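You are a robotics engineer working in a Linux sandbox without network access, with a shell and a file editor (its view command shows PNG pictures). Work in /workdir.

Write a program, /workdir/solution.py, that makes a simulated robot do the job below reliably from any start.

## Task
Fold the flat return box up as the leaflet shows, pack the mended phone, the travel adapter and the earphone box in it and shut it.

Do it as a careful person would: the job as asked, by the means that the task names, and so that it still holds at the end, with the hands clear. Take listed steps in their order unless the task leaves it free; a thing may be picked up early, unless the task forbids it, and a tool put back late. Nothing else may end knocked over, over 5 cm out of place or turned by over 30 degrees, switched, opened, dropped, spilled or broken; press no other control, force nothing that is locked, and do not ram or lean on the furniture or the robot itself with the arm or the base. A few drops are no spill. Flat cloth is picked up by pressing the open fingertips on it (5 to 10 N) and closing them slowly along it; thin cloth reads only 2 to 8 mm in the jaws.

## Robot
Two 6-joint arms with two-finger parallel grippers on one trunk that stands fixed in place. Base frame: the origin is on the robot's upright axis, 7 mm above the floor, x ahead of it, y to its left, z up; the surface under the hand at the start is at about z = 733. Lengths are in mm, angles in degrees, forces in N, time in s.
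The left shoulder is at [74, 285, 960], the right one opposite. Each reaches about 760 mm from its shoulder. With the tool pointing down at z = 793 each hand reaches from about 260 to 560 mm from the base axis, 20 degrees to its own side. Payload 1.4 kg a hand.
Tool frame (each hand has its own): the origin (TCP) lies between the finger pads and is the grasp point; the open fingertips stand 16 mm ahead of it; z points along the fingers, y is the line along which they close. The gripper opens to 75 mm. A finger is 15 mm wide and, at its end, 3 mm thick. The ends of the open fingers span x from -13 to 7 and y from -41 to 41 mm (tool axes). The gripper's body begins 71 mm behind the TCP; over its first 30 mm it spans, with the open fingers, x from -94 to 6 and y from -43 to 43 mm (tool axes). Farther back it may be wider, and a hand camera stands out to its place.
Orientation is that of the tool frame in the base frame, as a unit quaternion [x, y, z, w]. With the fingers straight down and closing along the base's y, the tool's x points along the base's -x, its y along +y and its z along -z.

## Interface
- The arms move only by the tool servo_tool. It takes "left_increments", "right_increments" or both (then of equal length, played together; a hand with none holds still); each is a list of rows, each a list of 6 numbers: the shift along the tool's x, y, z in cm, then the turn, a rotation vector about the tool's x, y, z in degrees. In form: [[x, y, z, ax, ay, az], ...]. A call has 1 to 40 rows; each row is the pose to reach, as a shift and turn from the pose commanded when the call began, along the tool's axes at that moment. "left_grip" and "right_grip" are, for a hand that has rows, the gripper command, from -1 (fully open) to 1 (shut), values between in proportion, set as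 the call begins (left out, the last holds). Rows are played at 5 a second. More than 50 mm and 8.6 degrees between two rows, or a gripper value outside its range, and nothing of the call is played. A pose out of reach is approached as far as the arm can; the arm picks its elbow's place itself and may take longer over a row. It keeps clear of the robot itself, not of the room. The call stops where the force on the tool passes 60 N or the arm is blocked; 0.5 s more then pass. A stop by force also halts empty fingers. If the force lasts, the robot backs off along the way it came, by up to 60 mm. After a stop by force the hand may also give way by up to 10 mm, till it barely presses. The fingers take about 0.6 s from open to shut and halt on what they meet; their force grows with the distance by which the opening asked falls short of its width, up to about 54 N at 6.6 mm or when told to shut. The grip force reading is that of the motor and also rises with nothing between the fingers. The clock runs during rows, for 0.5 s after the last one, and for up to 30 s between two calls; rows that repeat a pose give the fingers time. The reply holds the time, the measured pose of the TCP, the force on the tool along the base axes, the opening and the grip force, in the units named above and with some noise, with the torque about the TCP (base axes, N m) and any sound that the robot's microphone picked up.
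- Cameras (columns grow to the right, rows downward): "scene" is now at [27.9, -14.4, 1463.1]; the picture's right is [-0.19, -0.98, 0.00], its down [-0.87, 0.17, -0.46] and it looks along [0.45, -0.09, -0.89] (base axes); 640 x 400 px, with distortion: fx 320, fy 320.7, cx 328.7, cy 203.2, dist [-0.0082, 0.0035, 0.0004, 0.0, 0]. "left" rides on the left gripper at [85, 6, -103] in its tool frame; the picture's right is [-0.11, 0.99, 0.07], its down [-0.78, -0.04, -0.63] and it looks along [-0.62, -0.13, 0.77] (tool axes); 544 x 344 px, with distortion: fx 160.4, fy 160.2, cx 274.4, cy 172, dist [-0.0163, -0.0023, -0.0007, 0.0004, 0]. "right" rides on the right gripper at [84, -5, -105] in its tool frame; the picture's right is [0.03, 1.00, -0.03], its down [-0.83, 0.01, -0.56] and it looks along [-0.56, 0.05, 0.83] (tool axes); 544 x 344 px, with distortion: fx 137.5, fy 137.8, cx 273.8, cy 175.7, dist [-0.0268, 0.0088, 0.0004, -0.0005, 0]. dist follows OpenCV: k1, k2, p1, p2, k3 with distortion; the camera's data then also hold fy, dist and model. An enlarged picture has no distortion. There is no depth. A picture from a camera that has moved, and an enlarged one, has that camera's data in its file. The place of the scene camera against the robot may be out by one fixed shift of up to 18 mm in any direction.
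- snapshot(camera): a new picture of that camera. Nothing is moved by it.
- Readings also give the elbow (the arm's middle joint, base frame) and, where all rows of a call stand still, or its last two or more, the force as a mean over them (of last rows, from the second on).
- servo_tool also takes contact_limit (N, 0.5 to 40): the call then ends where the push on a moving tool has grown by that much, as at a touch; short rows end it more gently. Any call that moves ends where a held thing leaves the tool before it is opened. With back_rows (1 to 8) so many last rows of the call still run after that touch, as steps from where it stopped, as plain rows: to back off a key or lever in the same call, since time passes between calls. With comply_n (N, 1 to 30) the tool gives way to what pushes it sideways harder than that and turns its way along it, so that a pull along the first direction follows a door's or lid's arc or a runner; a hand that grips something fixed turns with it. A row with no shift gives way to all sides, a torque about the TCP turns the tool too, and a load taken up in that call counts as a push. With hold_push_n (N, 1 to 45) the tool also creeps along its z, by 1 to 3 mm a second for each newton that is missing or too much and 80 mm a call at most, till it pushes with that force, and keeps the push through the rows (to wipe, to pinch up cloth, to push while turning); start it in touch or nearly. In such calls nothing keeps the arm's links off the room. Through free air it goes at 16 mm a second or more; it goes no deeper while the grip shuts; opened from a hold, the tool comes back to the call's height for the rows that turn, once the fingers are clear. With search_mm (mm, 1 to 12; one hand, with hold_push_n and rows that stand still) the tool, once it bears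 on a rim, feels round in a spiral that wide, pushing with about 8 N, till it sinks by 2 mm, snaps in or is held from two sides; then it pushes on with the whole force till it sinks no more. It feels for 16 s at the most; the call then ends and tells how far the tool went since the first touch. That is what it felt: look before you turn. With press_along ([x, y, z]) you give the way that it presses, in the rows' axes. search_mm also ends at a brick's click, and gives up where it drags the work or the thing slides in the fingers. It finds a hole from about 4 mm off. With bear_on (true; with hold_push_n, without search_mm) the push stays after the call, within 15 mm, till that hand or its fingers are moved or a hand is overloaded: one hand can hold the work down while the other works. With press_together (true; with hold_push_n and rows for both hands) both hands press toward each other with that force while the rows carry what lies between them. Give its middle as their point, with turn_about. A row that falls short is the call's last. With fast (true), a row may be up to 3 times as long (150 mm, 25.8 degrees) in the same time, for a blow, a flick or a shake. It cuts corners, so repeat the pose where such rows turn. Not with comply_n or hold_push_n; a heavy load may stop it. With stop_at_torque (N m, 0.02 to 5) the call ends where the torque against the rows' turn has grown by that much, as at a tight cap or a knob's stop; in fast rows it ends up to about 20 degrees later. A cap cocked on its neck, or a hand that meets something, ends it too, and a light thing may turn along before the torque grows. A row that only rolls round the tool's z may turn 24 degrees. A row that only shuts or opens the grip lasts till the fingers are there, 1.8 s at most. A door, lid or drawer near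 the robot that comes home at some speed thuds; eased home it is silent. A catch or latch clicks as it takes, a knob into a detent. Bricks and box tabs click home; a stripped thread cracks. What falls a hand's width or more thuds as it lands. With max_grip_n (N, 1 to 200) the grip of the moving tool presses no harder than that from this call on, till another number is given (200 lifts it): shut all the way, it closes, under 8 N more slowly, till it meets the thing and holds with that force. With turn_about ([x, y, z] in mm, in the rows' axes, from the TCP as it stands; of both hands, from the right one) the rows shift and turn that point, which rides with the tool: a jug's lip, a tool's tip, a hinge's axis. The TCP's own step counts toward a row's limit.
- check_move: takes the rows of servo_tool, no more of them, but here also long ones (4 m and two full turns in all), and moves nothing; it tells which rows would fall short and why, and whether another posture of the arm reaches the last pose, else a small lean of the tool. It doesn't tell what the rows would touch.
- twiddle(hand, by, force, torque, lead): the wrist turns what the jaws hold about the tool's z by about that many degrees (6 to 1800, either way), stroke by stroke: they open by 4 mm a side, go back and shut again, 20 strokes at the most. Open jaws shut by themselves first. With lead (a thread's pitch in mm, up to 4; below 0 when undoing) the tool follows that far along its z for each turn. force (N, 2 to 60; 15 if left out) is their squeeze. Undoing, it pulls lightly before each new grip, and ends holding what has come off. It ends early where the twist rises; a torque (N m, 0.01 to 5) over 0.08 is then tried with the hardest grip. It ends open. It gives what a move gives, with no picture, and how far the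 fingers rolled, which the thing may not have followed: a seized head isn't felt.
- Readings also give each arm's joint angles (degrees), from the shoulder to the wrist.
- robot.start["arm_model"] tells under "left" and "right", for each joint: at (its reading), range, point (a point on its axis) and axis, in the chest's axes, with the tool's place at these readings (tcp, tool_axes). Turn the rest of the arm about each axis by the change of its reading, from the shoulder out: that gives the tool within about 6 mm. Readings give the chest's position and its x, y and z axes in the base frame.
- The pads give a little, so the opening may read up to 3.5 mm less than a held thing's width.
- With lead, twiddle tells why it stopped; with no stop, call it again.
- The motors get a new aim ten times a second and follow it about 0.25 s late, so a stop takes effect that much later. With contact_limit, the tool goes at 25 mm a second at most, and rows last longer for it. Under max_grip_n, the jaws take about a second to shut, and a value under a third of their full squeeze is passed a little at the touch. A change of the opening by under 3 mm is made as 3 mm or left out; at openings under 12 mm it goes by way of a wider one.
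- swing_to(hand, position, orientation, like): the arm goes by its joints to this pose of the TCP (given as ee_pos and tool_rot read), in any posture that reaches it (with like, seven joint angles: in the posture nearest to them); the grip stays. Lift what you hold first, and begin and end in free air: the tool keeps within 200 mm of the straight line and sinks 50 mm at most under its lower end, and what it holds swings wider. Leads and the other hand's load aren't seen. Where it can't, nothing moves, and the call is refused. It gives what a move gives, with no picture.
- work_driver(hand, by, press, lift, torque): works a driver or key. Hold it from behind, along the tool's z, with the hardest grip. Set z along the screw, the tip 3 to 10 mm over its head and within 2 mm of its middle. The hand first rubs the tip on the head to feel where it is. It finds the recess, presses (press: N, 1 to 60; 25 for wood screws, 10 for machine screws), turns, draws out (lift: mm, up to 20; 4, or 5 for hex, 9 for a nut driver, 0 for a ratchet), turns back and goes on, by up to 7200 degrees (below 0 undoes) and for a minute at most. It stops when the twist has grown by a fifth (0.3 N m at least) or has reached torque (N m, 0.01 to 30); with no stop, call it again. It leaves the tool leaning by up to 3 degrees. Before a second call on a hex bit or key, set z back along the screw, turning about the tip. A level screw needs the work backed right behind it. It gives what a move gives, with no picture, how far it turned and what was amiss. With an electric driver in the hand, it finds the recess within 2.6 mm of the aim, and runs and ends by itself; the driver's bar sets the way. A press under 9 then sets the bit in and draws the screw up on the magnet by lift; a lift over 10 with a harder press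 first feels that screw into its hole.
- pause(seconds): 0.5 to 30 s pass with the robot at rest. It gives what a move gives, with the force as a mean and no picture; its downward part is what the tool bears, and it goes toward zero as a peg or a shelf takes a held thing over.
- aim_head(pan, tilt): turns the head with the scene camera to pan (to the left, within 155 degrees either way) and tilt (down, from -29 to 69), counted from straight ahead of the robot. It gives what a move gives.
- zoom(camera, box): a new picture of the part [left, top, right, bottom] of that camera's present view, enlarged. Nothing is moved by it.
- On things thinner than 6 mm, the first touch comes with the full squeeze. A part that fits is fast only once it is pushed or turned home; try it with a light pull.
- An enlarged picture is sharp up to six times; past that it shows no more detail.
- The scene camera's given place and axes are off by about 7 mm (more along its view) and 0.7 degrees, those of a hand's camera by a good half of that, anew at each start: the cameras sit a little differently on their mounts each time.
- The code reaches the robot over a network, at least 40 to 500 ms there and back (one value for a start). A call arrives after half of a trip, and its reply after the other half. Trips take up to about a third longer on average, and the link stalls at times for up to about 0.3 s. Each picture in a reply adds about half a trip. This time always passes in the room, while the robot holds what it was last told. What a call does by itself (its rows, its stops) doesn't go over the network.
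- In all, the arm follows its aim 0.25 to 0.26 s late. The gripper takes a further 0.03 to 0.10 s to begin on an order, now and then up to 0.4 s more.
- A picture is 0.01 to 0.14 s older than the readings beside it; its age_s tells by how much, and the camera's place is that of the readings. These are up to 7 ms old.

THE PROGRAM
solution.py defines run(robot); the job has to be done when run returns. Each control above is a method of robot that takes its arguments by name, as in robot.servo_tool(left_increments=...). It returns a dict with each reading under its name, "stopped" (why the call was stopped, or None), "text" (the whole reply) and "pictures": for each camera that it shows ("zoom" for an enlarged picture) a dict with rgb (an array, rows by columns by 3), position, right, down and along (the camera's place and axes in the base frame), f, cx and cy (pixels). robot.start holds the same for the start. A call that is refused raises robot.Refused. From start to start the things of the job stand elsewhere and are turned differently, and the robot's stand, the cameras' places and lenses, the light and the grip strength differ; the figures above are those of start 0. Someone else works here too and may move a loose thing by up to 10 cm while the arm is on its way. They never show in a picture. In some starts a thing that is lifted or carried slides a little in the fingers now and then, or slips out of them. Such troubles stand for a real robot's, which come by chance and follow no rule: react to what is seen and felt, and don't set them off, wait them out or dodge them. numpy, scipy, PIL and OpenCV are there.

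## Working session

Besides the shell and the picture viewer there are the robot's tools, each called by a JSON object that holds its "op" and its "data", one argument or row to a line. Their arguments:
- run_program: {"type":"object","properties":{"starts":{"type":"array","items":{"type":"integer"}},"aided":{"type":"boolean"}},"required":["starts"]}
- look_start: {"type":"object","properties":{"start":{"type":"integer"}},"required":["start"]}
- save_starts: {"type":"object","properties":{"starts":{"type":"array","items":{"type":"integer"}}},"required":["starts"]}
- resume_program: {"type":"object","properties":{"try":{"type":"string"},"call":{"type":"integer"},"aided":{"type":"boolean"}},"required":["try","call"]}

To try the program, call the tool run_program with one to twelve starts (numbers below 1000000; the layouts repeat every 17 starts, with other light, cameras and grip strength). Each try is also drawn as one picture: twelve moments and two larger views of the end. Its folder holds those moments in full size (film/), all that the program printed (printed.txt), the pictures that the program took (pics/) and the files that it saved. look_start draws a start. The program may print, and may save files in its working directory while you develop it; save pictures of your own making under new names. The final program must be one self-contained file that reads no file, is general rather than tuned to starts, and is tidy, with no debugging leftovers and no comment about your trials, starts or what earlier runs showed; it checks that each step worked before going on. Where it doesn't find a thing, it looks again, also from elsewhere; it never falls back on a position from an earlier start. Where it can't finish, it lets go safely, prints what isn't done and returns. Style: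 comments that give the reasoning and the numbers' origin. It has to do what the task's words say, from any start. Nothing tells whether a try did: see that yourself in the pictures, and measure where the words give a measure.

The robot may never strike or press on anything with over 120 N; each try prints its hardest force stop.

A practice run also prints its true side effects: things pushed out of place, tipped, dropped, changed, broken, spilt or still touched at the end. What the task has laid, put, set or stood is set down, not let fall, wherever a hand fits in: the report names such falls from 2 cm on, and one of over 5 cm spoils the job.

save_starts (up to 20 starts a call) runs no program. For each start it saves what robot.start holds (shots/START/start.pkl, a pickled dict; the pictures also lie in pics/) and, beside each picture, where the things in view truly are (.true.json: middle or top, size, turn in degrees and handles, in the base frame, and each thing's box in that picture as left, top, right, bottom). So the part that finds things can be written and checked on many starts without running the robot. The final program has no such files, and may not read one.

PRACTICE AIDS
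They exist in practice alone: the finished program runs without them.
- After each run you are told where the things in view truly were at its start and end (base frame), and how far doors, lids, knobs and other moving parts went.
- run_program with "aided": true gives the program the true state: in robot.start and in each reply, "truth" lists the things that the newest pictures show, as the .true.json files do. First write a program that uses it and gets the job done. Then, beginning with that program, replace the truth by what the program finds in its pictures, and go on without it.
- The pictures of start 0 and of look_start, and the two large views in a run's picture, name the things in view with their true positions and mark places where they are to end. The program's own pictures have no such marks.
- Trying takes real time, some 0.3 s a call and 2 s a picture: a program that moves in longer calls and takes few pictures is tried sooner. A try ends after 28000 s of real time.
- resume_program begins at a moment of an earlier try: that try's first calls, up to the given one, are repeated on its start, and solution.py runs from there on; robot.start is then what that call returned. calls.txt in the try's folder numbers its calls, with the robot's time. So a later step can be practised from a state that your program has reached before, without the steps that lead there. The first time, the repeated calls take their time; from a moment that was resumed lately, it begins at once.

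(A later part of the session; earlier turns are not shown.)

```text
truly, parts that move: flat return box right back ear turns from 90 (shut) to 0 (open) degrees: 0 at the start, -74.4 to 146.7 on the way, 89.5 at the end; flat return box right side turns from 90 (shut) to 0 (open) degrees: 0 at the start, 0 to 159.8 on the way, 90.7 at the end; flat return box front wall turns from 90 (shut) to 0 (open) degrees: -0 at the start, -0 to 90.6 on the way, 89.4 at the end; flat return box wall top turns from 90 (shut) to 0 (open) degrees: -0 at the start, -0 to 98.5 on the way, 92 at the end; flat return box inner wall turns from 90 (shut) to 0 (open) degrees: -0 at the start, -0 to 105.9 on the way, 87.2 at the end; flat return box left front ear turns from 90 (shut) to 0 (open) degrees: -0 at the start, -75.8 to 148.2 on the way, 89.6 at the end; flat return box right lid wing turns from 90 (shut) to 0 (open) degrees: 0 at the start, 0 to 160.1 on the way, 92.7 at the end; flat return box right front ear turns from 90 (shut) to 0 (open) degrees: -0 at the start, -74.5 to 150.9 on the way, 89.6 at the end
The box is folded, packed and shut.

start 176: the program ran to its end; ended at 1416 s after 511 calls; force stops 0; side effects: none; picture: runs/157_start176/film.png
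truly, at the start (base frame, mm): flat return box middle [432.0, -137.0, 743.0], turned -69.0 degrees; mended phone middle [506.0, 188.0, 749.0], turned -26.0 degrees; flat return box inside top [433.0, -136.0, 744.0], turned -69.0 degrees; travel adapter middle [682.0, -329.0, 753.0], turned 2.0 degrees; earphone box middle [479.0, -406.0, 752.0], turned 35.0 degrees; flat return box inner wall middle [290.0, -192.0, 743.0], turned to -0.0 degrees (shut 90.0, open 0.0); flat return box wall top middle [316.0, -182.0, 743.0], turned to -0.0 degrees (shut 90.0, open 0.0); flat return box left front ear middle [299.0, -64.0, 743.0], turned to -0.0 degrees (shut 90.0, open 0.0); flat return box front wall middle [342.0, -172.0, 743.0], turned to -0.0 degrees (shut 90.0, open 0.0); flat return box right front ear middle [383.0, -280.0, 743.0], turned to -0.0 degrees (shut 90.0, open 0.0); flat return box left side middle [390.0, -29.0, 743.0], turned to 0.0 degrees (shut 90.0, open 0.0); flat return box right side middle [474.0, -245.0, 743.0], turned to 0.0 degrees (shut 90.0, open 0.0); flat return box left back ear middle [479.0, 6.0, 743.0], turned to 0.0 degrees (shut 90.0, open 0.0); flat return box back wall middle [522.0, -102.0, 743.0], turned to -0.0 degrees (shut 90.0, open 0.0); flat return box right back ear middle [563.0, -211.0, 743.0], turned to 0.0 degrees (shut 90.0, open 0.0); flat return box left lid wing middle [571.0, 30.0, 743.0], turned to 0.0 degrees (shut 90.0, open 0.0)
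truly, at the end (base frame, mm): flat return box middle [400.0, -1.0, 743.0], turned -92.0 degrees; blue charging lead middle [388.0, 311.0, 745.0]; green charging lead middle [441.0, 388.0, 743.0]; wide blue plug middle [485.0, 333.0, 746.0], turned -91.0 degrees; narrow blue plug middle [498.0, 300.0, 745.0], turned -78.0 degrees; wide green plug middle [495.0, 478.0, 746.0], turned -57.0 degrees; flat return box left side middle [404.0, 91.0, 767.0], turned to 90.3 degrees (shut 90.0, open 0.0); flat return box left lid wing middle [407.0, 83.0, 774.0], turned to 99.8 degrees (shut 90.0, open 0.0); flat return box right side middle [396.0, -92.0, 767.0], turned to 90.1 degrees (shut 90.0, open 0.0); flat return box right lid wing middle [400.0, -86.0, 774.0], turned to 94.8 degrees (shut 90.0, open 0.0); flat return box right front ear middle [329.0, -60.0, 767.0], turned to 89.6 degrees (shut 90.0, open 0.0); narrow green plug middle [563.0, 410.0, 745.0], turned -56.0 degrees; flat return box wall top middle [331.0, 2.0, 792.0], turned to 93.8 degrees (shut 90.0, open 0.0); flat return box front wall middle [328.0, 2.0, 767.0], turned to 89.4 degrees (shut 90.0, open 0.0); flat return box lid flap middle [340.0, 2.0, 772.0], turned to 87.2 degrees (shut 90.0, open 0.0); flat return box inner wall middle [335.0, 2.0, 767.0], turned to 85.3 degrees (shut 90.0, open 0.0)
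truly, parts that move: flat return box inner wall turns from 90 (shut) to 0 (open) degrees: -0 at the start, -0 to 109.5 on the way, 85.3 at the end; flat return box wall top turns from 90 (shut) to 0 (open) degrees: -0 at the start, -0 to 98.1 on the way, 93.8 at the end; flat return box left front ear turns from 90 (shut) to 0 (open) degrees: -0 at the start, -77 to 147 on the way, 89.6 at the end; flat return box front wall turns from 90 (shut) to 0 (open) degrees: -0 at the start, -0 to 90.7 on the way, 89.4 at the end; flat return box right front ear turns from 90 (shut) to 0 (open) degrees: -0 at the start, -74.9 to 150.1 on the way, 89.6 at the end; flat return box left side turns from 90 (shut) to 0 (open) degrees: 0 at the start, 0 to 160.5 on the way, 90.3 at the end; flat return box right side turns from 90 (shut) to 0 (open) degrees: 0 at the start, 0 to 159.9 on the way, 90.1 at the end; flat return box left back ear turns from 90 (shut) to 0 (open) degrees: 0 at the start, -76.9 to 148.2 on the way, 89.4 at the end
The box is folded, packed and shut.

start 177: the program ran to its end; ended at 1166 s after 510 calls; force stops 0; side effects: none; picture: runs/157_start177/film.png
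truly, at the start (base frame, mm): flat return box middle [437.0, 18.0, 733.0], turned -103.0 degrees; mended phone middle [503.0, 202.0, 740.0], turned 167.0 degrees; flat return box inside top [439.0, 18.0, 734.0], turned -103.0 degrees; travel adapter middle [687.0, -179.0, 742.0], turned -153.0 degrees; earphone box middle [605.0, -236.0, 741.0], turned -75.0 degrees; flat return box right side middle [411.0, -95.0, 733.0], turned to 0.0 degrees (shut 90.0, open 0.0); flat return box left front ear middle [369.0, 153.0, 733.0], turned to -0.0 degrees (shut 90.0, open 0.0); flat return box right front ear middle [316.0, -73.0, 733.0], turned to -0.0 degrees (shut 90.0, open 0.0); flat return box inner wall middle [290.0, 53.0, 733.0], turned to -0.0 degrees (shut 90.0, open 0.0); flat return box wall top middle [316.0, 47.0, 733.0], turned to -0.0 degrees (shut 90.0, open 0.0); flat return box front wall middle [343.0, 40.0, 733.0], turned to -0.0 degrees (shut 90.0, open 0.0); flat return box right back ear middle [504.0, -117.0, 733.0], turned to 0.0 degrees (shut 90.0, open 0.0); flat return box left side middle [464.0, 131.0, 733.0], turned to 0.0 degrees (shut 90.0, open 0.0); blue charging lead middle [435.0, 321.0, 734.0]; flat return box right lid wing middle [598.0, -128.0, 733.0], turned to 0.0 degrees (shut 90.0, open 0.0); flat return box back wall middle [531.0, -4.0, 733.0], turned to -0.0 degrees (shut 90.0, open 0.0)
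truly, at the end (base frame, mm): flat return box middle [392.0, 101.0, 733.0], turned -89.0 degrees; flat return box inside top [394.0, 101.0, 734.0], turned -89.0 degrees; green charging lead middle [430.0, 409.0, 734.0]; blue charging lead middle [435.0, 321.0, 734.0]; flat return box left side middle [391.0, 192.0, 757.0], turned to 90.2 degrees (shut 90.0, open 0.0); flat return box left lid wing middle [396.0, 186.0, 760.0], turned to 96.9 degrees (shut 90.0, open 0.0); flat return box wall top middle [324.0, 100.0, 782.0], turned to 91.8 degrees (shut 90.0, open 0.0); flat return box front wall middle [320.0, 100.0, 757.0], turned to 89.4 degrees (shut 90.0, open 0.0); flat return box inner wall middle [328.0, 100.0, 757.0], turned to 87.4 degrees (shut 90.0, open 0.0); flat return box lid flap middle [332.0, 100.0, 755.0], turned to 84.5 degrees (shut 90.0, open 0.0); wide blue plug middle [525.0, 399.0, 736.0], turned -72.0 degrees; flat return box lid middle [399.0, 101.0, 778.0], turned to 95.2 degrees (shut 90.0, open 0.0); wide green plug middle [519.0, 489.0, 736.0], turned -81.0 degrees; narrow green plug middle [541.0, 365.0, 735.0], turned -66.0 degrees; narrow blue plug middle [549.0, 280.0, 735.0], turned -88.0 degrees; flat return box back wall middle [465.0, 102.0, 757.0], turned to 87.6 degrees (shut 90.0, open 0.0)
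truly, parts that move: flat return box right side turns from 90 (shut) to 0 (open) degrees: 0 at the start, 0 to 160.6 on the way, 91.5 at the end; flat return box left front ear turns from 90 (shut) to 0 (open) degrees: -0 at the start, -77.2 to 151.8 on the way, 89.6 at the end; flat return box right front ear turns from 90 (shut) to 0 (open) degrees: -0 at the start, -77.3 to 151.6 on the way, 89.6 at the end; flat return box inner wall turns from 90 (shut) to 0 (open) degrees: -0 at the start, -0 to 107.3 on the way, 87.4 at the end; flat return box wall top turns from 90 (shut) to 0 (open) degrees: -0 at the start, -0 to 98.1 on the way, 91.8 at the end; flat return box front wall turns from 90 (shut) to 0 (open) degrees: -0 at the start, -0 to 90.6 on the way, 89.4 at the end; flat return box right back ear turns from 90 (shut) to 0 (open) degrees: 0 at the start, -77.3 to 152.1 on the way, 89.5 at the end; flat return box left side turns from 90 (shut) to 0 (open) degrees: 0 at the start, 0 to 160.5 on the way, 90.2 at the end
The box is folded, packed and shut.

start 178: the program ran to its end; ended at 1308 s after 530 calls; force stops 0; side effects: none; picture: runs/157_start178/film.png
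truly, at the start (base frame, mm): flat return box middle [481.0, -49.0, 745.0], turned -111.0 degrees; mended phone middle [455.0, 188.0, 753.0], turned -151.0 degrees; flat return box inside top [482.0, -50.0, 747.0], turned -111.0 degrees; travel adapter middle [500.0, -334.0, 755.0], turned 76.0 degrees; earphone box middle [405.0, -290.0, 754.0], turned 10.0 degrees; flat return box right front ear middle [348.0, -122.0, 745.0], turned to -0.0 degrees (shut 90.0, open 0.0); flat return box inner wall middle [340.0, 6.0, 745.0], turned to -0.0 degrees (shut 90.0, open 0.0); flat return box right side middle [439.0, -157.0, 745.0], turned to 0.0 degrees (shut 90.0, open 0.0); flat return box wall top middle [365.0, -4.0, 745.0], turned to -0.0 degrees (shut 90.0, open 0.0); flat return box front wall middle [391.0, -14.0, 745.0], turned to -0.0 degrees (shut 90.0, open 0.0); flat return box left front ear middle [432.0, 94.0, 745.0], turned to -0.0 degrees (shut 90.0, open 0.0); flat return box right back ear middle [528.0, -192.0, 745.0], turned to 0.0 degrees (shut 90.0, open 0.0); flat return box back wall middle [571.0, -84.0, 745.0], turned to -0.0 degrees (shut 90.0, open 0.0); flat return box left side middle [523.0, 59.0, 745.0], turned to 0.0 degrees (shut 90.0, open 0.0); flat return box right lid wing middle [620.0, -217.0, 745.0], turned to 0.0 degrees (shut 90.0, open 0.0); blue charging lead middle [381.0, 326.0, 746.0]
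truly, at the end (base frame, mm): flat return box middle [409.0, -6.0, 745.0], turned -90.0 degrees; green charging lead middle [346.0, 399.0, 746.0]; blue charging lead middle [381.0, 326.0, 746.0]; wide green plug middle [436.0, 457.0, 748.0], turned -67.0 degrees; narrow green plug middle [450.0, 420.0, 748.0], turned -63.0 degrees; narrow blue plug middle [457.0, 302.0, 748.0], turned -73.0 degrees; wide blue plug middle [507.0, 340.0, 748.0], turned -93.0 degrees; flat return box right side middle [408.0, -98.0, 770.0], turned to 90.0 degrees (shut 90.0, open 0.0); flat return box right front ear middle [340.0, -68.0, 770.0], turned to 89.6 degrees (shut 90.0, open 0.0); flat return box left front ear middle [341.0, 56.0, 770.0], turned to 89.6 degrees (shut 90.0, open 0.0); flat return box left side middle [409.0, 85.0, 770.0], turned to 89.9 degrees (shut 90.0, open 0.0); flat return box right lid wing middle [413.0, -92.0, 775.0], turned to 94.1 degrees (shut 90.0, open 0.0); flat return box left lid wing middle [413.0, 78.0, 775.0], turned to 98.3 degrees (shut 90.0, open 0.0); charger switch middle [601.0, 522.0, 807.0], slid to 0.0 (shut 0.0, open 14.0); flat return box wall top middle [340.0, -6.0, 794.0], turned to 93.1 degrees (shut 90.0, open 0.0); flat return box front wall middle [337.0, -6.0, 770.0], turned to 89.4 degrees (shut 90.0, open 0.0)
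truly, parts that move: flat return box right front ear turns from 90 (shut) to 0 (open) degrees: -0 at the start, -76.6 to 148.9 on the way, 89.6 at the end; flat return box inner wall turns from 90 (shut) to 0 (open) degrees: -0 at the start, -0 to 104.7 on the way, 86.1 at the end; flat return box right side turns from 90 (shut) to 0 (open) degrees: 0 at the start, 0 to 160.4 on the way, 90 at the end; flat return box wall top turns from 90 (shut) to 0 (open) degrees: -0 at the start, -0 to 98.1 on the way, 93.1 at the end; flat return box front wall turns from 90 (shut) to 0 (open) degrees: -0 at the start, -0 to 90.6 on the way, 89.4 at the end; flat return box left front ear turns from 90 (shut) to 0 (open) degrees: -0 at the start, -77 to 147.6 on the way, 89.6 at the end; flat return box right back ear turns from 90 (shut) to 0 (open) degrees: 0 at the start, -76.6 to 149 on the way, 89.4 at the end; flat return box back wall turns from 90 (shut) to 0 (open) degrees: -0 at the start, -1 to 90.5 on the way, 87.5 at the end
The box is folded, packed and shut.

start 179: the program ran to its end; ended at 1301 s after 490 calls; force stops 0; side effects: none; picture: runs/157_start179/film.png
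truly, at the start (base frame, mm): flat return box middle [459.0, 4.0, 743.0], turned -90.0 degrees; mended phone middle [354.0, 244.0, 750.0], turned -31.0 degrees; flat return box inside top [461.0, 4.0, 745.0], turned -90.0 degrees; travel adapter middle [520.0, -229.0, 753.0], turned 150.0 degrees; earphone box middle [326.0, -193.0, 753.0], turned 164.0 degrees; flat return box left front ear middle [362.0, 121.0, 743.0], turned to -0.0 degrees (shut 90.0, open 0.0); flat return box inner wall middle [307.0, 5.0, 743.0], turned to -0.0 degrees (shut 90.0, open 0.0); flat return box wall top middle [335.0, 5.0, 743.0], turned to -0.0 degrees (shut 90.0, open 0.0); flat return box front wall middle [363.0, 5.0, 743.0], turned to -0.0 degrees (shut 90.0, open 0.0); flat return box left side middle [460.0, 120.0, 743.0], turned to 0.0 degrees (shut 90.0, open 0.0); flat return box right front ear middle [361.0, -111.0, 743.0], turned to -0.0 degrees (shut 90.0, open 0.0); narrow blue plug middle [384.0, 331.0, 746.0], turned -87.0 degrees; flat return box right side middle [458.0, -112.0, 743.0], turned to 0.0 degrees (shut 90.0, open 0.0); flat return box left back ear middle [555.0, 119.0, 743.0], turned to 0.0 degrees (shut 90.0, open 0.0); flat return box back wall middle [555.0, 3.0, 743.0], turned to -0.0 degrees (shut 90.0, open 0.0); blue charging lead middle [295.0, 396.0, 744.0]
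truly, at the end (base frame, mm): flat return box middle [405.0, 93.0, 743.0], turned -90.0 degrees; flat return box inside top [407.0, 92.0, 745.0], turned -90.0 degrees; blue charging lead middle [295.0, 396.0, 744.0]; green charging lead middle [301.0, 492.0, 744.0]; narrow blue plug middle [384.0, 331.0, 746.0], turned -87.0 degrees; wide blue plug middle [409.0, 458.0, 746.0], turned -75.0 degrees; flat return box left side middle [406.0, 184.0, 768.0], turned to 90.1 degrees (shut 90.0, open 0.0); flat return box left lid wing middle [410.0, 177.0, 773.0], turned to 97.8 degrees (shut 90.0, open 0.0); flat return box wall top middle [337.0, 93.0, 792.0], turned to 93.9 degrees (shut 90.0, open 0.0); flat return box front wall middle [333.0, 93.0, 768.0], turned to 89.4 degrees (shut 90.0, open 0.0); flat return box lid flap middle [345.0, 93.0, 771.0], turned to 86.5 degrees (shut 90.0, open 0.0); flat return box inner wall middle [341.0, 93.0, 768.0], turned to 85.3 degrees (shut 90.0, open 0.0); flat return box left back ear middle [474.0, 156.0, 768.0], turned to 89.4 degrees (shut 90.0, open 0.0); flat return box lid middle [412.0, 92.0, 792.0], turned to 93.2 degrees (shut 90.0, open 0.0); charger switch middle [530.0, 593.0, 805.0], slid to 0.0 (shut 0.0, open 14.0); flat return box right front ear middle [337.0, 31.0, 767.0], turned to 89.6 degrees (shut 90.0, open 0.0)
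truly, parts that move: flat return box left front ear turns from 90 (shut) to 0 (open) degrees: -0 at the start, -76.7 to 152.6 on the way, 89.6 at the end; flat return box inner wall turns from 90 (shut) to 0 (open) degrees: -0 at the start, -0 to 106.1 on the way, 85.3 at the end; flat return box wall top turns from 90 (shut) to 0 (open) degrees: -0 at the start, -0 to 98.4 on the way, 93.9 at the end; flat return box front wall turns from 90 (shut) to 0 (open) degrees: -0 at the start, -0 to 90.6 on the way, 89.4 at the end; flat return box left side turns from 90 (shut) to 0 (open) degrees: 0 at the start, 0 to 160.4 on the way, 90.1 at the end; flat return box right front ear turns from 90 (shut) to 0 (open) degrees: -0 at the start, -77.4 to 151.2 on the way, 89.6 at the end; flat return box right side turns from 90 (shut) to 0 (open) degrees: 0 at the start, 0 to 160.6 on the way, 91.4 at the end; flat return box left back ear turns from 90 (shut) to 0 (open) degrees: 0 at the start, -76.7 to 148.8 on the way, 89.4 at the end
The box is folded, packed and shut.
```

View /workdir/runs/157_start170/film.png

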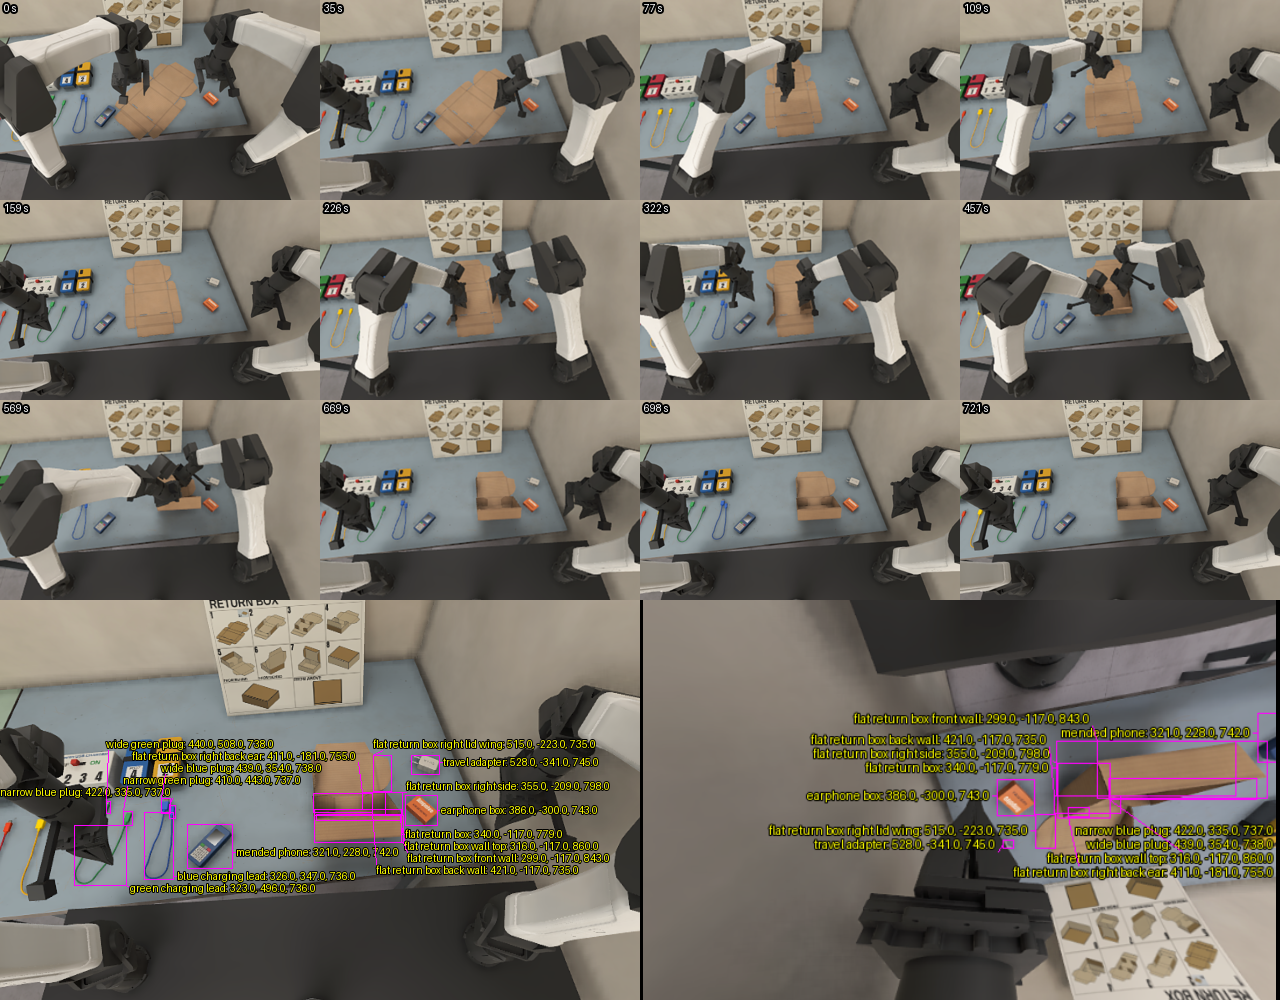

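```bash
cd /workdir; cp solution.py final_run157.py; rm -rf old/src_run157; cp -r src old/src_run157; ls runs/157_start170; tail -75 runs/157_start170/calls.txt | cut -c1-200; cat pic.py mont.py
```

```text
calls.txt
film
film.png
pics
printed.txt
solution.py
242 592.5 s servo_tool
243 597.7 s servo_tool
244 602.4 s servo_tool
245 604.6 s servo_tool
246 606.0 s servo_tool
247 608.2 s servo_tool
248 608.2 s snapshot
249 608.4 s zoom
250 616.1 s servo_tool
251 617.5 s servo_tool
252 620.1 s servo_tool
253 620.1 s zoom
254 624.4 s servo_tool
255 627.4 s servo_tool
256 631.9 s pause
257 634.7 s servo_tool
258 634.8 s snapshot
259 634.9 s zoom
260 641.0 s servo_tool
261 645.6 s servo_tool
262 647.2 s servo_tool
263 648.4 s servo_tool
264 649.1 s swing_to
265 651.5 s servo_tool
266 652.3 s swing_to
267 653.8 s servo_tool
268 655.7 s servo_tool
269 657.3 s servo_tool
270 659.1 s servo_tool
271 659.9 s swing_to
272 662.2 s servo_tool
273 663.1 s swing_to
274 669.0 s servo_tool
275 670.8 s servo_tool
276 670.9 s zoom
277 672.2 s snapshot
278 674.1 s servo_tool
279 675.7 s servo_tool
280 676.8 s servo_tool
281 677.6 s swing_to
282 678.5 s servo_tool
283 679.3 s swing_to
284 682.0 s servo_tool
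285 683.8 s servo_tool
286 683.8 s zoom
287 685.2 s snapshot
288 687.5 s servo_tool
289 689.0 s servo_tool
290 690.0 s servo_tool
291 690.8 s swing_to
292 691.8 s servo_tool
293 692.5 s swing_to
294 695.2 s servo_tool
295 696.6 s servo_tool
296 696.6 s zoom
297 698.3 s snapshot
298 700.3 s servo_tool
299 701.9 s servo_tool
300 702.9 s servo_tool
301 703.6 s swing_to
302 704.6 s servo_tool
303 705.4 s swing_to
304 708.0 s servo_tool
305 709.8 s servo_tool
306 709.9 s zoom
307 711.5 s snapshot
308 713.2 s servo_tool
309 714.8 s servo_tool
310 715.8 s servo_tool
311 716.5 s swing_to
312 717.5 s servo_tool
313 718.3 s swing_to
314 719.7 s servo_tool
315 719.7 s zoom
316 721.1 s snapshot
"""picture files by call number"""
import glob,re,sys
def pictures(run):
    calls=[l.split() for l in open(run+'/calls.txt') if re.match(r'\d+ ',l)]
    shots=[int(c[0]) for c in calls if c[3] in('zoom','snapshot')]
    files=sorted(glob.glob(run+'/pics/*.png'),key=lambda f:int(f.split('/')[-1].split('_')[0]))
    return dict(zip(shots[::-1],files[::-1]))
def named(a):
    run,n=a.split(':'); return pictures('runs/%s_start%s'%tuple(run.split('_')))[int(n)]
if __name__=='__main__': print(*map(named,sys.argv[1:]))
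import sys,glob
from PIL import Image,ImageDraw
# mont.py cols width files...
cols=int(sys.argv[1]); w=int(sys.argv[2]); fs=sys.argv[3:]
h=int(w*0.63); W=Image.new('RGB',(cols*w,((len(fs)+cols-1)//cols)*h))
for i,f in enumerate(fs):
    im=Image.open(f).convert('RGB'); k=min(w/im.width,h/im.height); im=im.resize((int(im.width*k),int(im.height*k)),Image.LANCZOS)
    im=im.point(lambda v:int(255*(v/255)**0.75))
    ImageDraw.Draw(im).text((3,3),f.split('/')[-1][:-4],fill=(255,255,0))
    W.paste(im,((i%cols)*w,(i//cols)*h))
W.save('/workdir/pics/a.png')
```

```bash
cd /workdir && cat src/arm.py
```

```text
# ---------------------------------------------------------------- arms
DOWN = np.diag([-1.0, 1.0, -1.0])            # fingers straight down, closing along y
TIP = np.array([0.0, 0.0, 16.0])             # the fingertips in the tool frame
OPEN = 75.0
# The joints act as springs (N m per radian): a lead of J^T F / stiffness gives the force F within a fifth.
STIFFNESS = np.array([80, 80, 80, 10, 10, 10.0])
# Degrees by which a joint trails its aim through friction; first guess, refined from each free move.
FRICTION = np.array([0.3, 1.15, 0.9, 0.7, 0.55, 0.55])
# Expected size of the reading's errors: joint zeros (degrees), place of the arm's foot (mm), camera mount
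# (mm, degrees) and sag (degrees per N m).
ERROR_SIZE = np.r_[[1, 1, 1, 4, 3, 3], [20] * 3, [3] * 3, [0.4] * 3, [0.01, 0.15, 0.15, 0.7, 1, 0.1]]
ERROR_MEAN = np.r_[np.zeros(15), [0, 0.06, 0.05, 0.5, 0.9, 0]]


class Failed(Exception):
    """A step that could not be done."""


class Arm:
    """One arm: maps true poses to the motors' readings, and keeps track of what it was told."""

    adrift = False       # after a stop the commanded pose is known only to some millimetres

    def __init__(self, name, start):
        self.name = name
        self.sign = 1 if name == "left" else -1
        self.kin = Kinematics(start["arm_model"][name], np.array(start["chest position"]))
        self.errors = ERROR_MEAN.copy()
        self.sightings = []
        self.read(start)
        self.mount = inv(self.reading) @ View(start["pictures"][name]).given
        self.commanded = self.reading
        self.q_goal = self.q.copy()
        self.slide = np.zeros(6)             # -1..1: the way each joint last moved
        self.push = np.zeros(3)              # force that the fingertips are asked to exert
        self.trim = np.zeros(6)
        self.lag_sums = np.tile(np.diag([3.0, 6.0]), (6, 1, 1)), np.c_[3.0 * FRICTION, np.zeros(6)]

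    def read(self, reply):
        self.reading = pose(Rotation.from_quat(reply[self.name + "_tool_rot"]).as_matrix(), reply[self.name + "_ee_pos"])
        q = np.array(reply[self.name + "_joint angles"], float)[REAL]
        # The angles are rounded to 0.1 degrees; the position reading is finer.
        t, j = self.kin.jacobian(q)
        j = np.radians(j[:3])
        self.q = q + j.T @ np.linalg.solve(j @ j.T + 3 * np.eye(3), self.reading[:3, 3] - t[:3, 3])
        self.force = np.array(reply[self.name + "_force"], float)  # DEV
        self.width = float(reply[self.name + "_width"])

    def gravity(self, q):
        """Rough torque of the arm's own weight on each joint (N m); only its shape matters."""
        t, p, a = self.kin.chain(q)
        centres = np.array([p[0], (p[1] + p[2]) / 2, (p[2] + p[3]) / 2, p[4], p[5], apply(t, (-44, 0, -95))])
        mass = np.array([0, 1.5, 1.0, 0.45, 0.4, 0.6])
        moment = np.cumsum((centres * mass[:, None])[::-1], 0)[::-1] - p * np.cumsum(mass[::-1])[::-1, None]
        return 0.00981 * (moment[:, 0] * a[:, 1] - moment[:, 1] * a[:, 0])

    def true_pose(self, q, errors=None, load=None):
        """Where the tool is at motor angles q, allowing for the joints' zeros, their sag and the place of the foot."""
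        e = self.errors if errors is None else errors
        t = self.kin.forward(q + e[:6] + e[15:] * (self.gravity(q) if load is None else load))
        t[:3, 3] += e[6:9]
        return t

    def solve(self, target, near=None):
        """Motor angles that truly put the tool at the target, or None."""
        near = self.q_goal if near is None else near
        q = self.kin.inverse(pose(target[:3, :3], target[:3, 3] - self.errors[6:9]), near + self.errors[:6])
        return None if q is None else q - self.errors[:6] - self.errors[15:] * self.gravity(q - self.errors[:6])

    def reach(self, target, near):
        """Like solve, but far out the fingers point outward as much as it takes to keep the elbow bent."""
        tip = apply(target, TIP)
        across = np.cross(tip - self.kin.point[0], EZ)
        for tilt in np.arange(0, 50, 1.5):
            q = self.solve(turn_about(across, tip, tilt) @ target, near)
            if q is not None and q[2] > 38:
                return q
        return None

    def margin(self, q):
        """Degrees to the nearest joint stop, by the reading or in truth."""
        return -90.0 if q is None else min(self.kin.margin(q), self.kin.margin(q + self.errors[:6]))

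    @property
    def now(self):
        return self.true_pose(self.q)

    @property
    def goal(self):
        return self.true_pose(self.q_goal)

    def stay(self):
        """Take the place where the arm has come to rest as its goal."""
        self.q_goal = self.q.copy()
        return self.now

    def camera(self, q):
        return self.true_pose(q) @ self.mount @ twist(self.errors[9:15])

    def lag(self):
        """Per joint: degrees lost to friction, and a constant lag."""
        return np.linalg.solve(self.lag_sums[0], self.lag_sums[1][..., None])[..., 0].T

    def friction_scale(self, q):
        """The shoulder's friction grows with its load, by about 8 percent per N m."""
        scale = np.ones(6)
        scale[1] = 1 + 0.08 * (abs(self.gravity(q)[1]) - 10)
        return scale

    def levers(self, q):
        """Metres that the fingertips move for a radian of each joint."""
        t, j = self.kin.jacobian(q)
        return (j[:3] + np.cross(j[3:].T, t[:3, :3] @ TIP).T) / 1000

    def aim(self, q, push):
        """Take q as the next goal; returns the pose to command so that the arm gets there despite friction."""
        self.slide = np.clip(self.slide + (q - self.q_goal) / 0.15, -1, 1)
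        self.q_goal, self.push = q, push
        friction, constant = self.lag()
        self.q_aim = q + friction * self.friction_scale(q) * self.slide + constant + self.trim \
            + np.degrees(push @ self.levers(q) / STIFFNESS)
        self.q_aim = np.clip(self.q_aim, self.kin.range[:, 0] + 0.7, self.kin.range[:, 1] - 0.7)
        return self.kin.forward(self.q_aim)

    def learn_friction(self, moved):
        """After a move through free air, what the joints still lack is their friction."""
        x = np.c_[self.slide * self.friction_scale(self.q), np.ones(6)]
        use = moved & (np.abs(self.q - self.q_goal) < 1.2)
        self.lag_sums[0][use] += (x[:, :, None] * x[:, None, :])[use]
        self.lag_sums[1][use] += (x * (self.q_aim - self.q)[:, None])[use]

    def calibrate(self):
        """Fit the errors to all sightings (motor angles, true camera pose, its covariance)."""
        loads = [self.gravity(s[0]) for s in self.sightings]
        # The joints' play (about 0.7 mm, 0.15 degrees at the camera) adds to each picture's own uncertainty.
        play = np.diag([0.7] * 3 + [0.15] * 3) ** 2
        white = [np.linalg.inv(np.linalg.cholesky(s[2] + play)) for s in self.sightings]

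        def residuals(z):
            e = ERROR_MEAN + z * ERROR_SIZE
            mount = self.mount @ twist(e[9:15])
            d = [inv(s[1]) @ self.true_pose(s[0], e, g) @ mount for s, g in zip(self.sightings, loads)]
            return np.array([w @ np.r_[t[:3, 3], np.degrees(cv2.Rodrigues(t[:3, :3])[0].ravel())] for w, t in zip(white, d)])

        z = (self.errors - ERROR_MEAN) / ERROR_SIZE
        for turn in range(5):
            r = residuals(z)
            weight = np.repeat(1 / (1 + (r ** 2).sum(1) / (1e6 if turn < 2 else 30)), 6)
            j = np.stack([(residuals(z + 0.01 * e) - r).ravel() / 0.01 for e in np.eye(len(z))], 1)
            z = z - np.linalg.solve(j.T @ (j * weight[:, None]) + np.eye(len(z)), j.T @ (weight * r.ravel()) + z)
        self.errors = ERROR_MEAN + z * ERROR_SIZE
        return np.sqrt((residuals(z) ** 2).mean(1))


class Rig:
    """Both arms and the cameras."""

    carrying = False          # whether a hand holds one of the items

    def __init__(self, robot):
        self.robot = robot
        self.left, self.right = Arm("left", robot.start), Arm("right", robot.start)
        self.arms = (self.left, self.right)
        self.heard = ""

    def other(self, arm):
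        return self.right if arm is self.left else self.left

    def take(self, reply):
        """Note the readings and the sounds of a reply."""
        for arm in self.arms:
            arm.read(reply)
        self.heard += " ".join(line for line in reply["text"].splitlines() if "sound" in line or "hear" in line)

    def play(self, aims, grips=None, **options):
        """Send one commanded pose per row for each arm named."""
        while aims:
            for arm, rows in aims.items():
                if arm.adrift:          # its command may lie far from the first row
                    n = int(gap(arm.commanded, rows[0])[0] / 15) + 1
                    aims[arm] = [blend(arm.commanded, rows[0], k / n) for k in range(1, n)] + rows
            count = min(40, max(len(rows) for rows in aims.values()))
            call, tracks = dict(options), {arm: [arm.commanded] + (rows + rows[-1:] * count)[:count] for arm, rows in aims.items()}
            for arm, track in tracks.items():
                steps = [inv(track[0]) @ t for t in track[1:]]
                call[arm.name + "_increments"] = [np.r_[t[:3, 3] / 10, np.degrees(rotvec_of(t[:3, :3]))].tolist() for t in steps]
                if grips and arm in grips:
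                    call[arm.name + "_grip"] = float(np.clip(1 - 2 * grips[arm] / OPEN, -1, 1))
                if any(d > 48 or a > 8.3 for d, a in map(gap, track, track[1:])):
                    call["fast"] = True      # friction leads that change sign can lengthen a row
            reply = self.robot.servo_tool(**call)
            self.take(reply)
            short = " ".join(f"{key}: {reply[key]}" for key in reply if "out of reach" in key)
            trouble = reply["stopped"] or short
            row = int((re.findall(r"row (\d+)", trouble) or [count])[0])
            for arm, track in tracks.items():          # a row that falls short is the call's last
                arm.commanded = track[row - (arm.name + " hand" in short)]
            if not trouble:
                aims = {arm: rows[count:] for arm, rows in aims.items() if len(rows) > count}
                continue
            aims = {arm: aims.get(arm, [])[row - 1:] or [arm.commanded] for arm in self.arms}
            for arm in self.arms:
                arm.adrift = True
                if reply["stopped"]:          # any stop makes both arms take their measured poses as their commands
                    arm.commanded = arm.reading
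            # Card that only slid between the jaws counts as a lost load: go on from that row.
            if self.carrying or "left the tool" not in trouble:
                self.robot.note("STOP", trouble)  # DEV
                for arm in self.arms:
                    arm.q_goal, arm.push = arm.q.copy(), np.zeros(3)
                raise Failed("a move was cut short: " + trouble)

    def move(self, paths, speed=110.0, push=None, grip=None, dwell=0, free=False, roughly=False, **options):
        """Move arms through true poses at so many mm/s. paths, push and grip are dicts by arm.

        push is one force, or one for each pose of the path; it stays until another is given. grip is the opening.
        dwell repeats the last row, free says that nothing is touched, and roughly lets the move end at a joint's stop.
        """
        aims, moved = {}, {}
        for arm, path in paths.items():
            path = [path] if isinstance(path, np.ndarray) else list(path)
            forces = np.broadcast_to(np.asarray((push or {}).get(arm, arm.push), float), (len(path), 3))
            rows, a, fa, q = [], arm.goal, arm.push, arm.q_goal
            for b, fb in zip(path, forces):
                distance, angle = gap(a, b)
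                # Five rows a second, each of 5 degrees and 4 N at the most.
                n = max(1, int(np.ceil(max(distance / (speed / 5), angle / 5, np.linalg.norm(fb - fa) / 4) - 0.01)))
                steps = np.arange(1.0, n + 1)
                if b is path[-1] and distance / n > 12:      # the soft arm overshoots a sudden halt
                    steps = np.r_[steps[:-1], n - 0.5, n - 0.2, n - 0.06, n]
                for s in steps / n:
                    q = arm.reach(blend(a, b, s), q)
                    # On the way, a joint may wait at its stop; the roll may fall a tenth short, since it doesn't move the tips.
                    if q is None or arm.kin.margin(q * (1, 1, 1, 1, 1, 0.9)) < (0 if s == 1 and b is path[-1] and not roughly else -20):
                        raise Failed(f"the {arm.name} arm cannot reach a pose")
                    rows.append((q, fa + (fb - fa) * s))
                a, fa = b, fb
            aims[arm] = rows
        for arm, rows in aims.items():
            track = np.array([arm.q_goal] + [r[0] for r in rows])
            arm.trim = np.where(np.abs(track - track[0]).max(0) > 2, 0, arm.trim)
            last = track[-1] - track[max(0, len(track) - 4)]
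            moved[arm] = (np.abs(last) > 1) & ((track[-1] - track[-2]) * np.sign(last) > 0.2)
            aims[arm] = [arm.aim(*r) for r in rows + rows[-1:] * dwell]
        self.play(aims, grip, **options)
        if free:
            for arm in aims:
                arm.learn_friction(moved[arm])

    def insist(self, arms, extra, axes=(1, 1, 1)):
        """Push up to 5 N harder along the axes until the fingertips are at their goals; extra keeps what was added."""
        for _ in range(2):
            lack = {arm: (apply(arm.goal, TIP) - apply(arm.now, TIP)) * axes for arm in arms}
            if max(map(np.linalg.norm, lack.values())) < 4:
                return
            more = {arm: np.clip(extra[arm] + 0.2 * lack[arm], -5, 5) for arm in arms}      # an arm gives 0.28 N a mm
            self.move({arm: arm.goal for arm in arms}, push={arm: arm.push + more[arm] - extra[arm] for arm in arms}, dwell=1)
            extra.update(more)

    def follow(self, arm, goal, more=0):
        """Work against springs in a short step: add to the push what it takes to bring the fingertips to the goal."""
        for _ in range(3):
            self.move({arm: goal}, push={arm: arm.push + more}, speed=35)
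            lack = apply(arm.goal, TIP) - apply(arm.now, TIP)
            if np.linalg.norm(lack) < 2.5:
                return
            levers = arm.levers(arm.q)
            more = np.clip(np.linalg.solve(levers / STIFFNESS @ levers.T, 0.8 * lack / 1000), -1.5, 1.5)

    def settle(self, arm, within=1.5):
        """In free air: nudge the joints that rest off their goal."""
        for _ in range(3):
            if np.linalg.norm(apply(arm.now, TIP) - apply(arm.goal, TIP)) < within:
                return
            lack = arm.q_goal - arm.q
            off = np.abs(lack) > np.array([0.1, 0.1, 0.12, 0.25, 0.25, 0.5])
            same = off & (np.sign(lack) == arm.slide)
            arm.trim = np.where(same, np.clip(arm.trim + lack, -1, 1), np.where(off, 0, arm.trim))
            arm.slide = np.where(off, np.sign(lack), arm.slide)
            # A joint at rest holds half as much again as a sliding one: one row of extra lead breaks it loose.
            kick = 0.5 * FRICTION * arm.slide * off
            last = arm.aim(arm.q_goal, arm.push)
            self.play({arm: [arm.kin.forward(arm.q_aim + kick), last, last]})

    def hand_view(self, arm):
        """A picture of the hand's camera, placed by the calibrated arm."""
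        view = View(self.robot.snapshot(camera=arm.name)["pictures"][arm.name])
        q = arm.kin.inverse(view.given @ inv(arm.mount), arm.q)
        view.q = arm.q if q is None else q
        view.pose = arm.camera(view.q)
        return view

    def anchor(self, arm):
        """In free air: rows are relative, so restate the commanded pose by the one call that takes it whole."""
        with suppress(self.robot.Refused):
            self.take(self.robot.swing_to(hand=arm.name, position=arm.commanded[:3, 3].tolist(), like=np.insert(arm.q, 2, 0).tolist(),
                                          orientation=Rotation.from_matrix(arm.commanded[:3, :3]).as_quat().tolist()))
            arm.adrift = False
```

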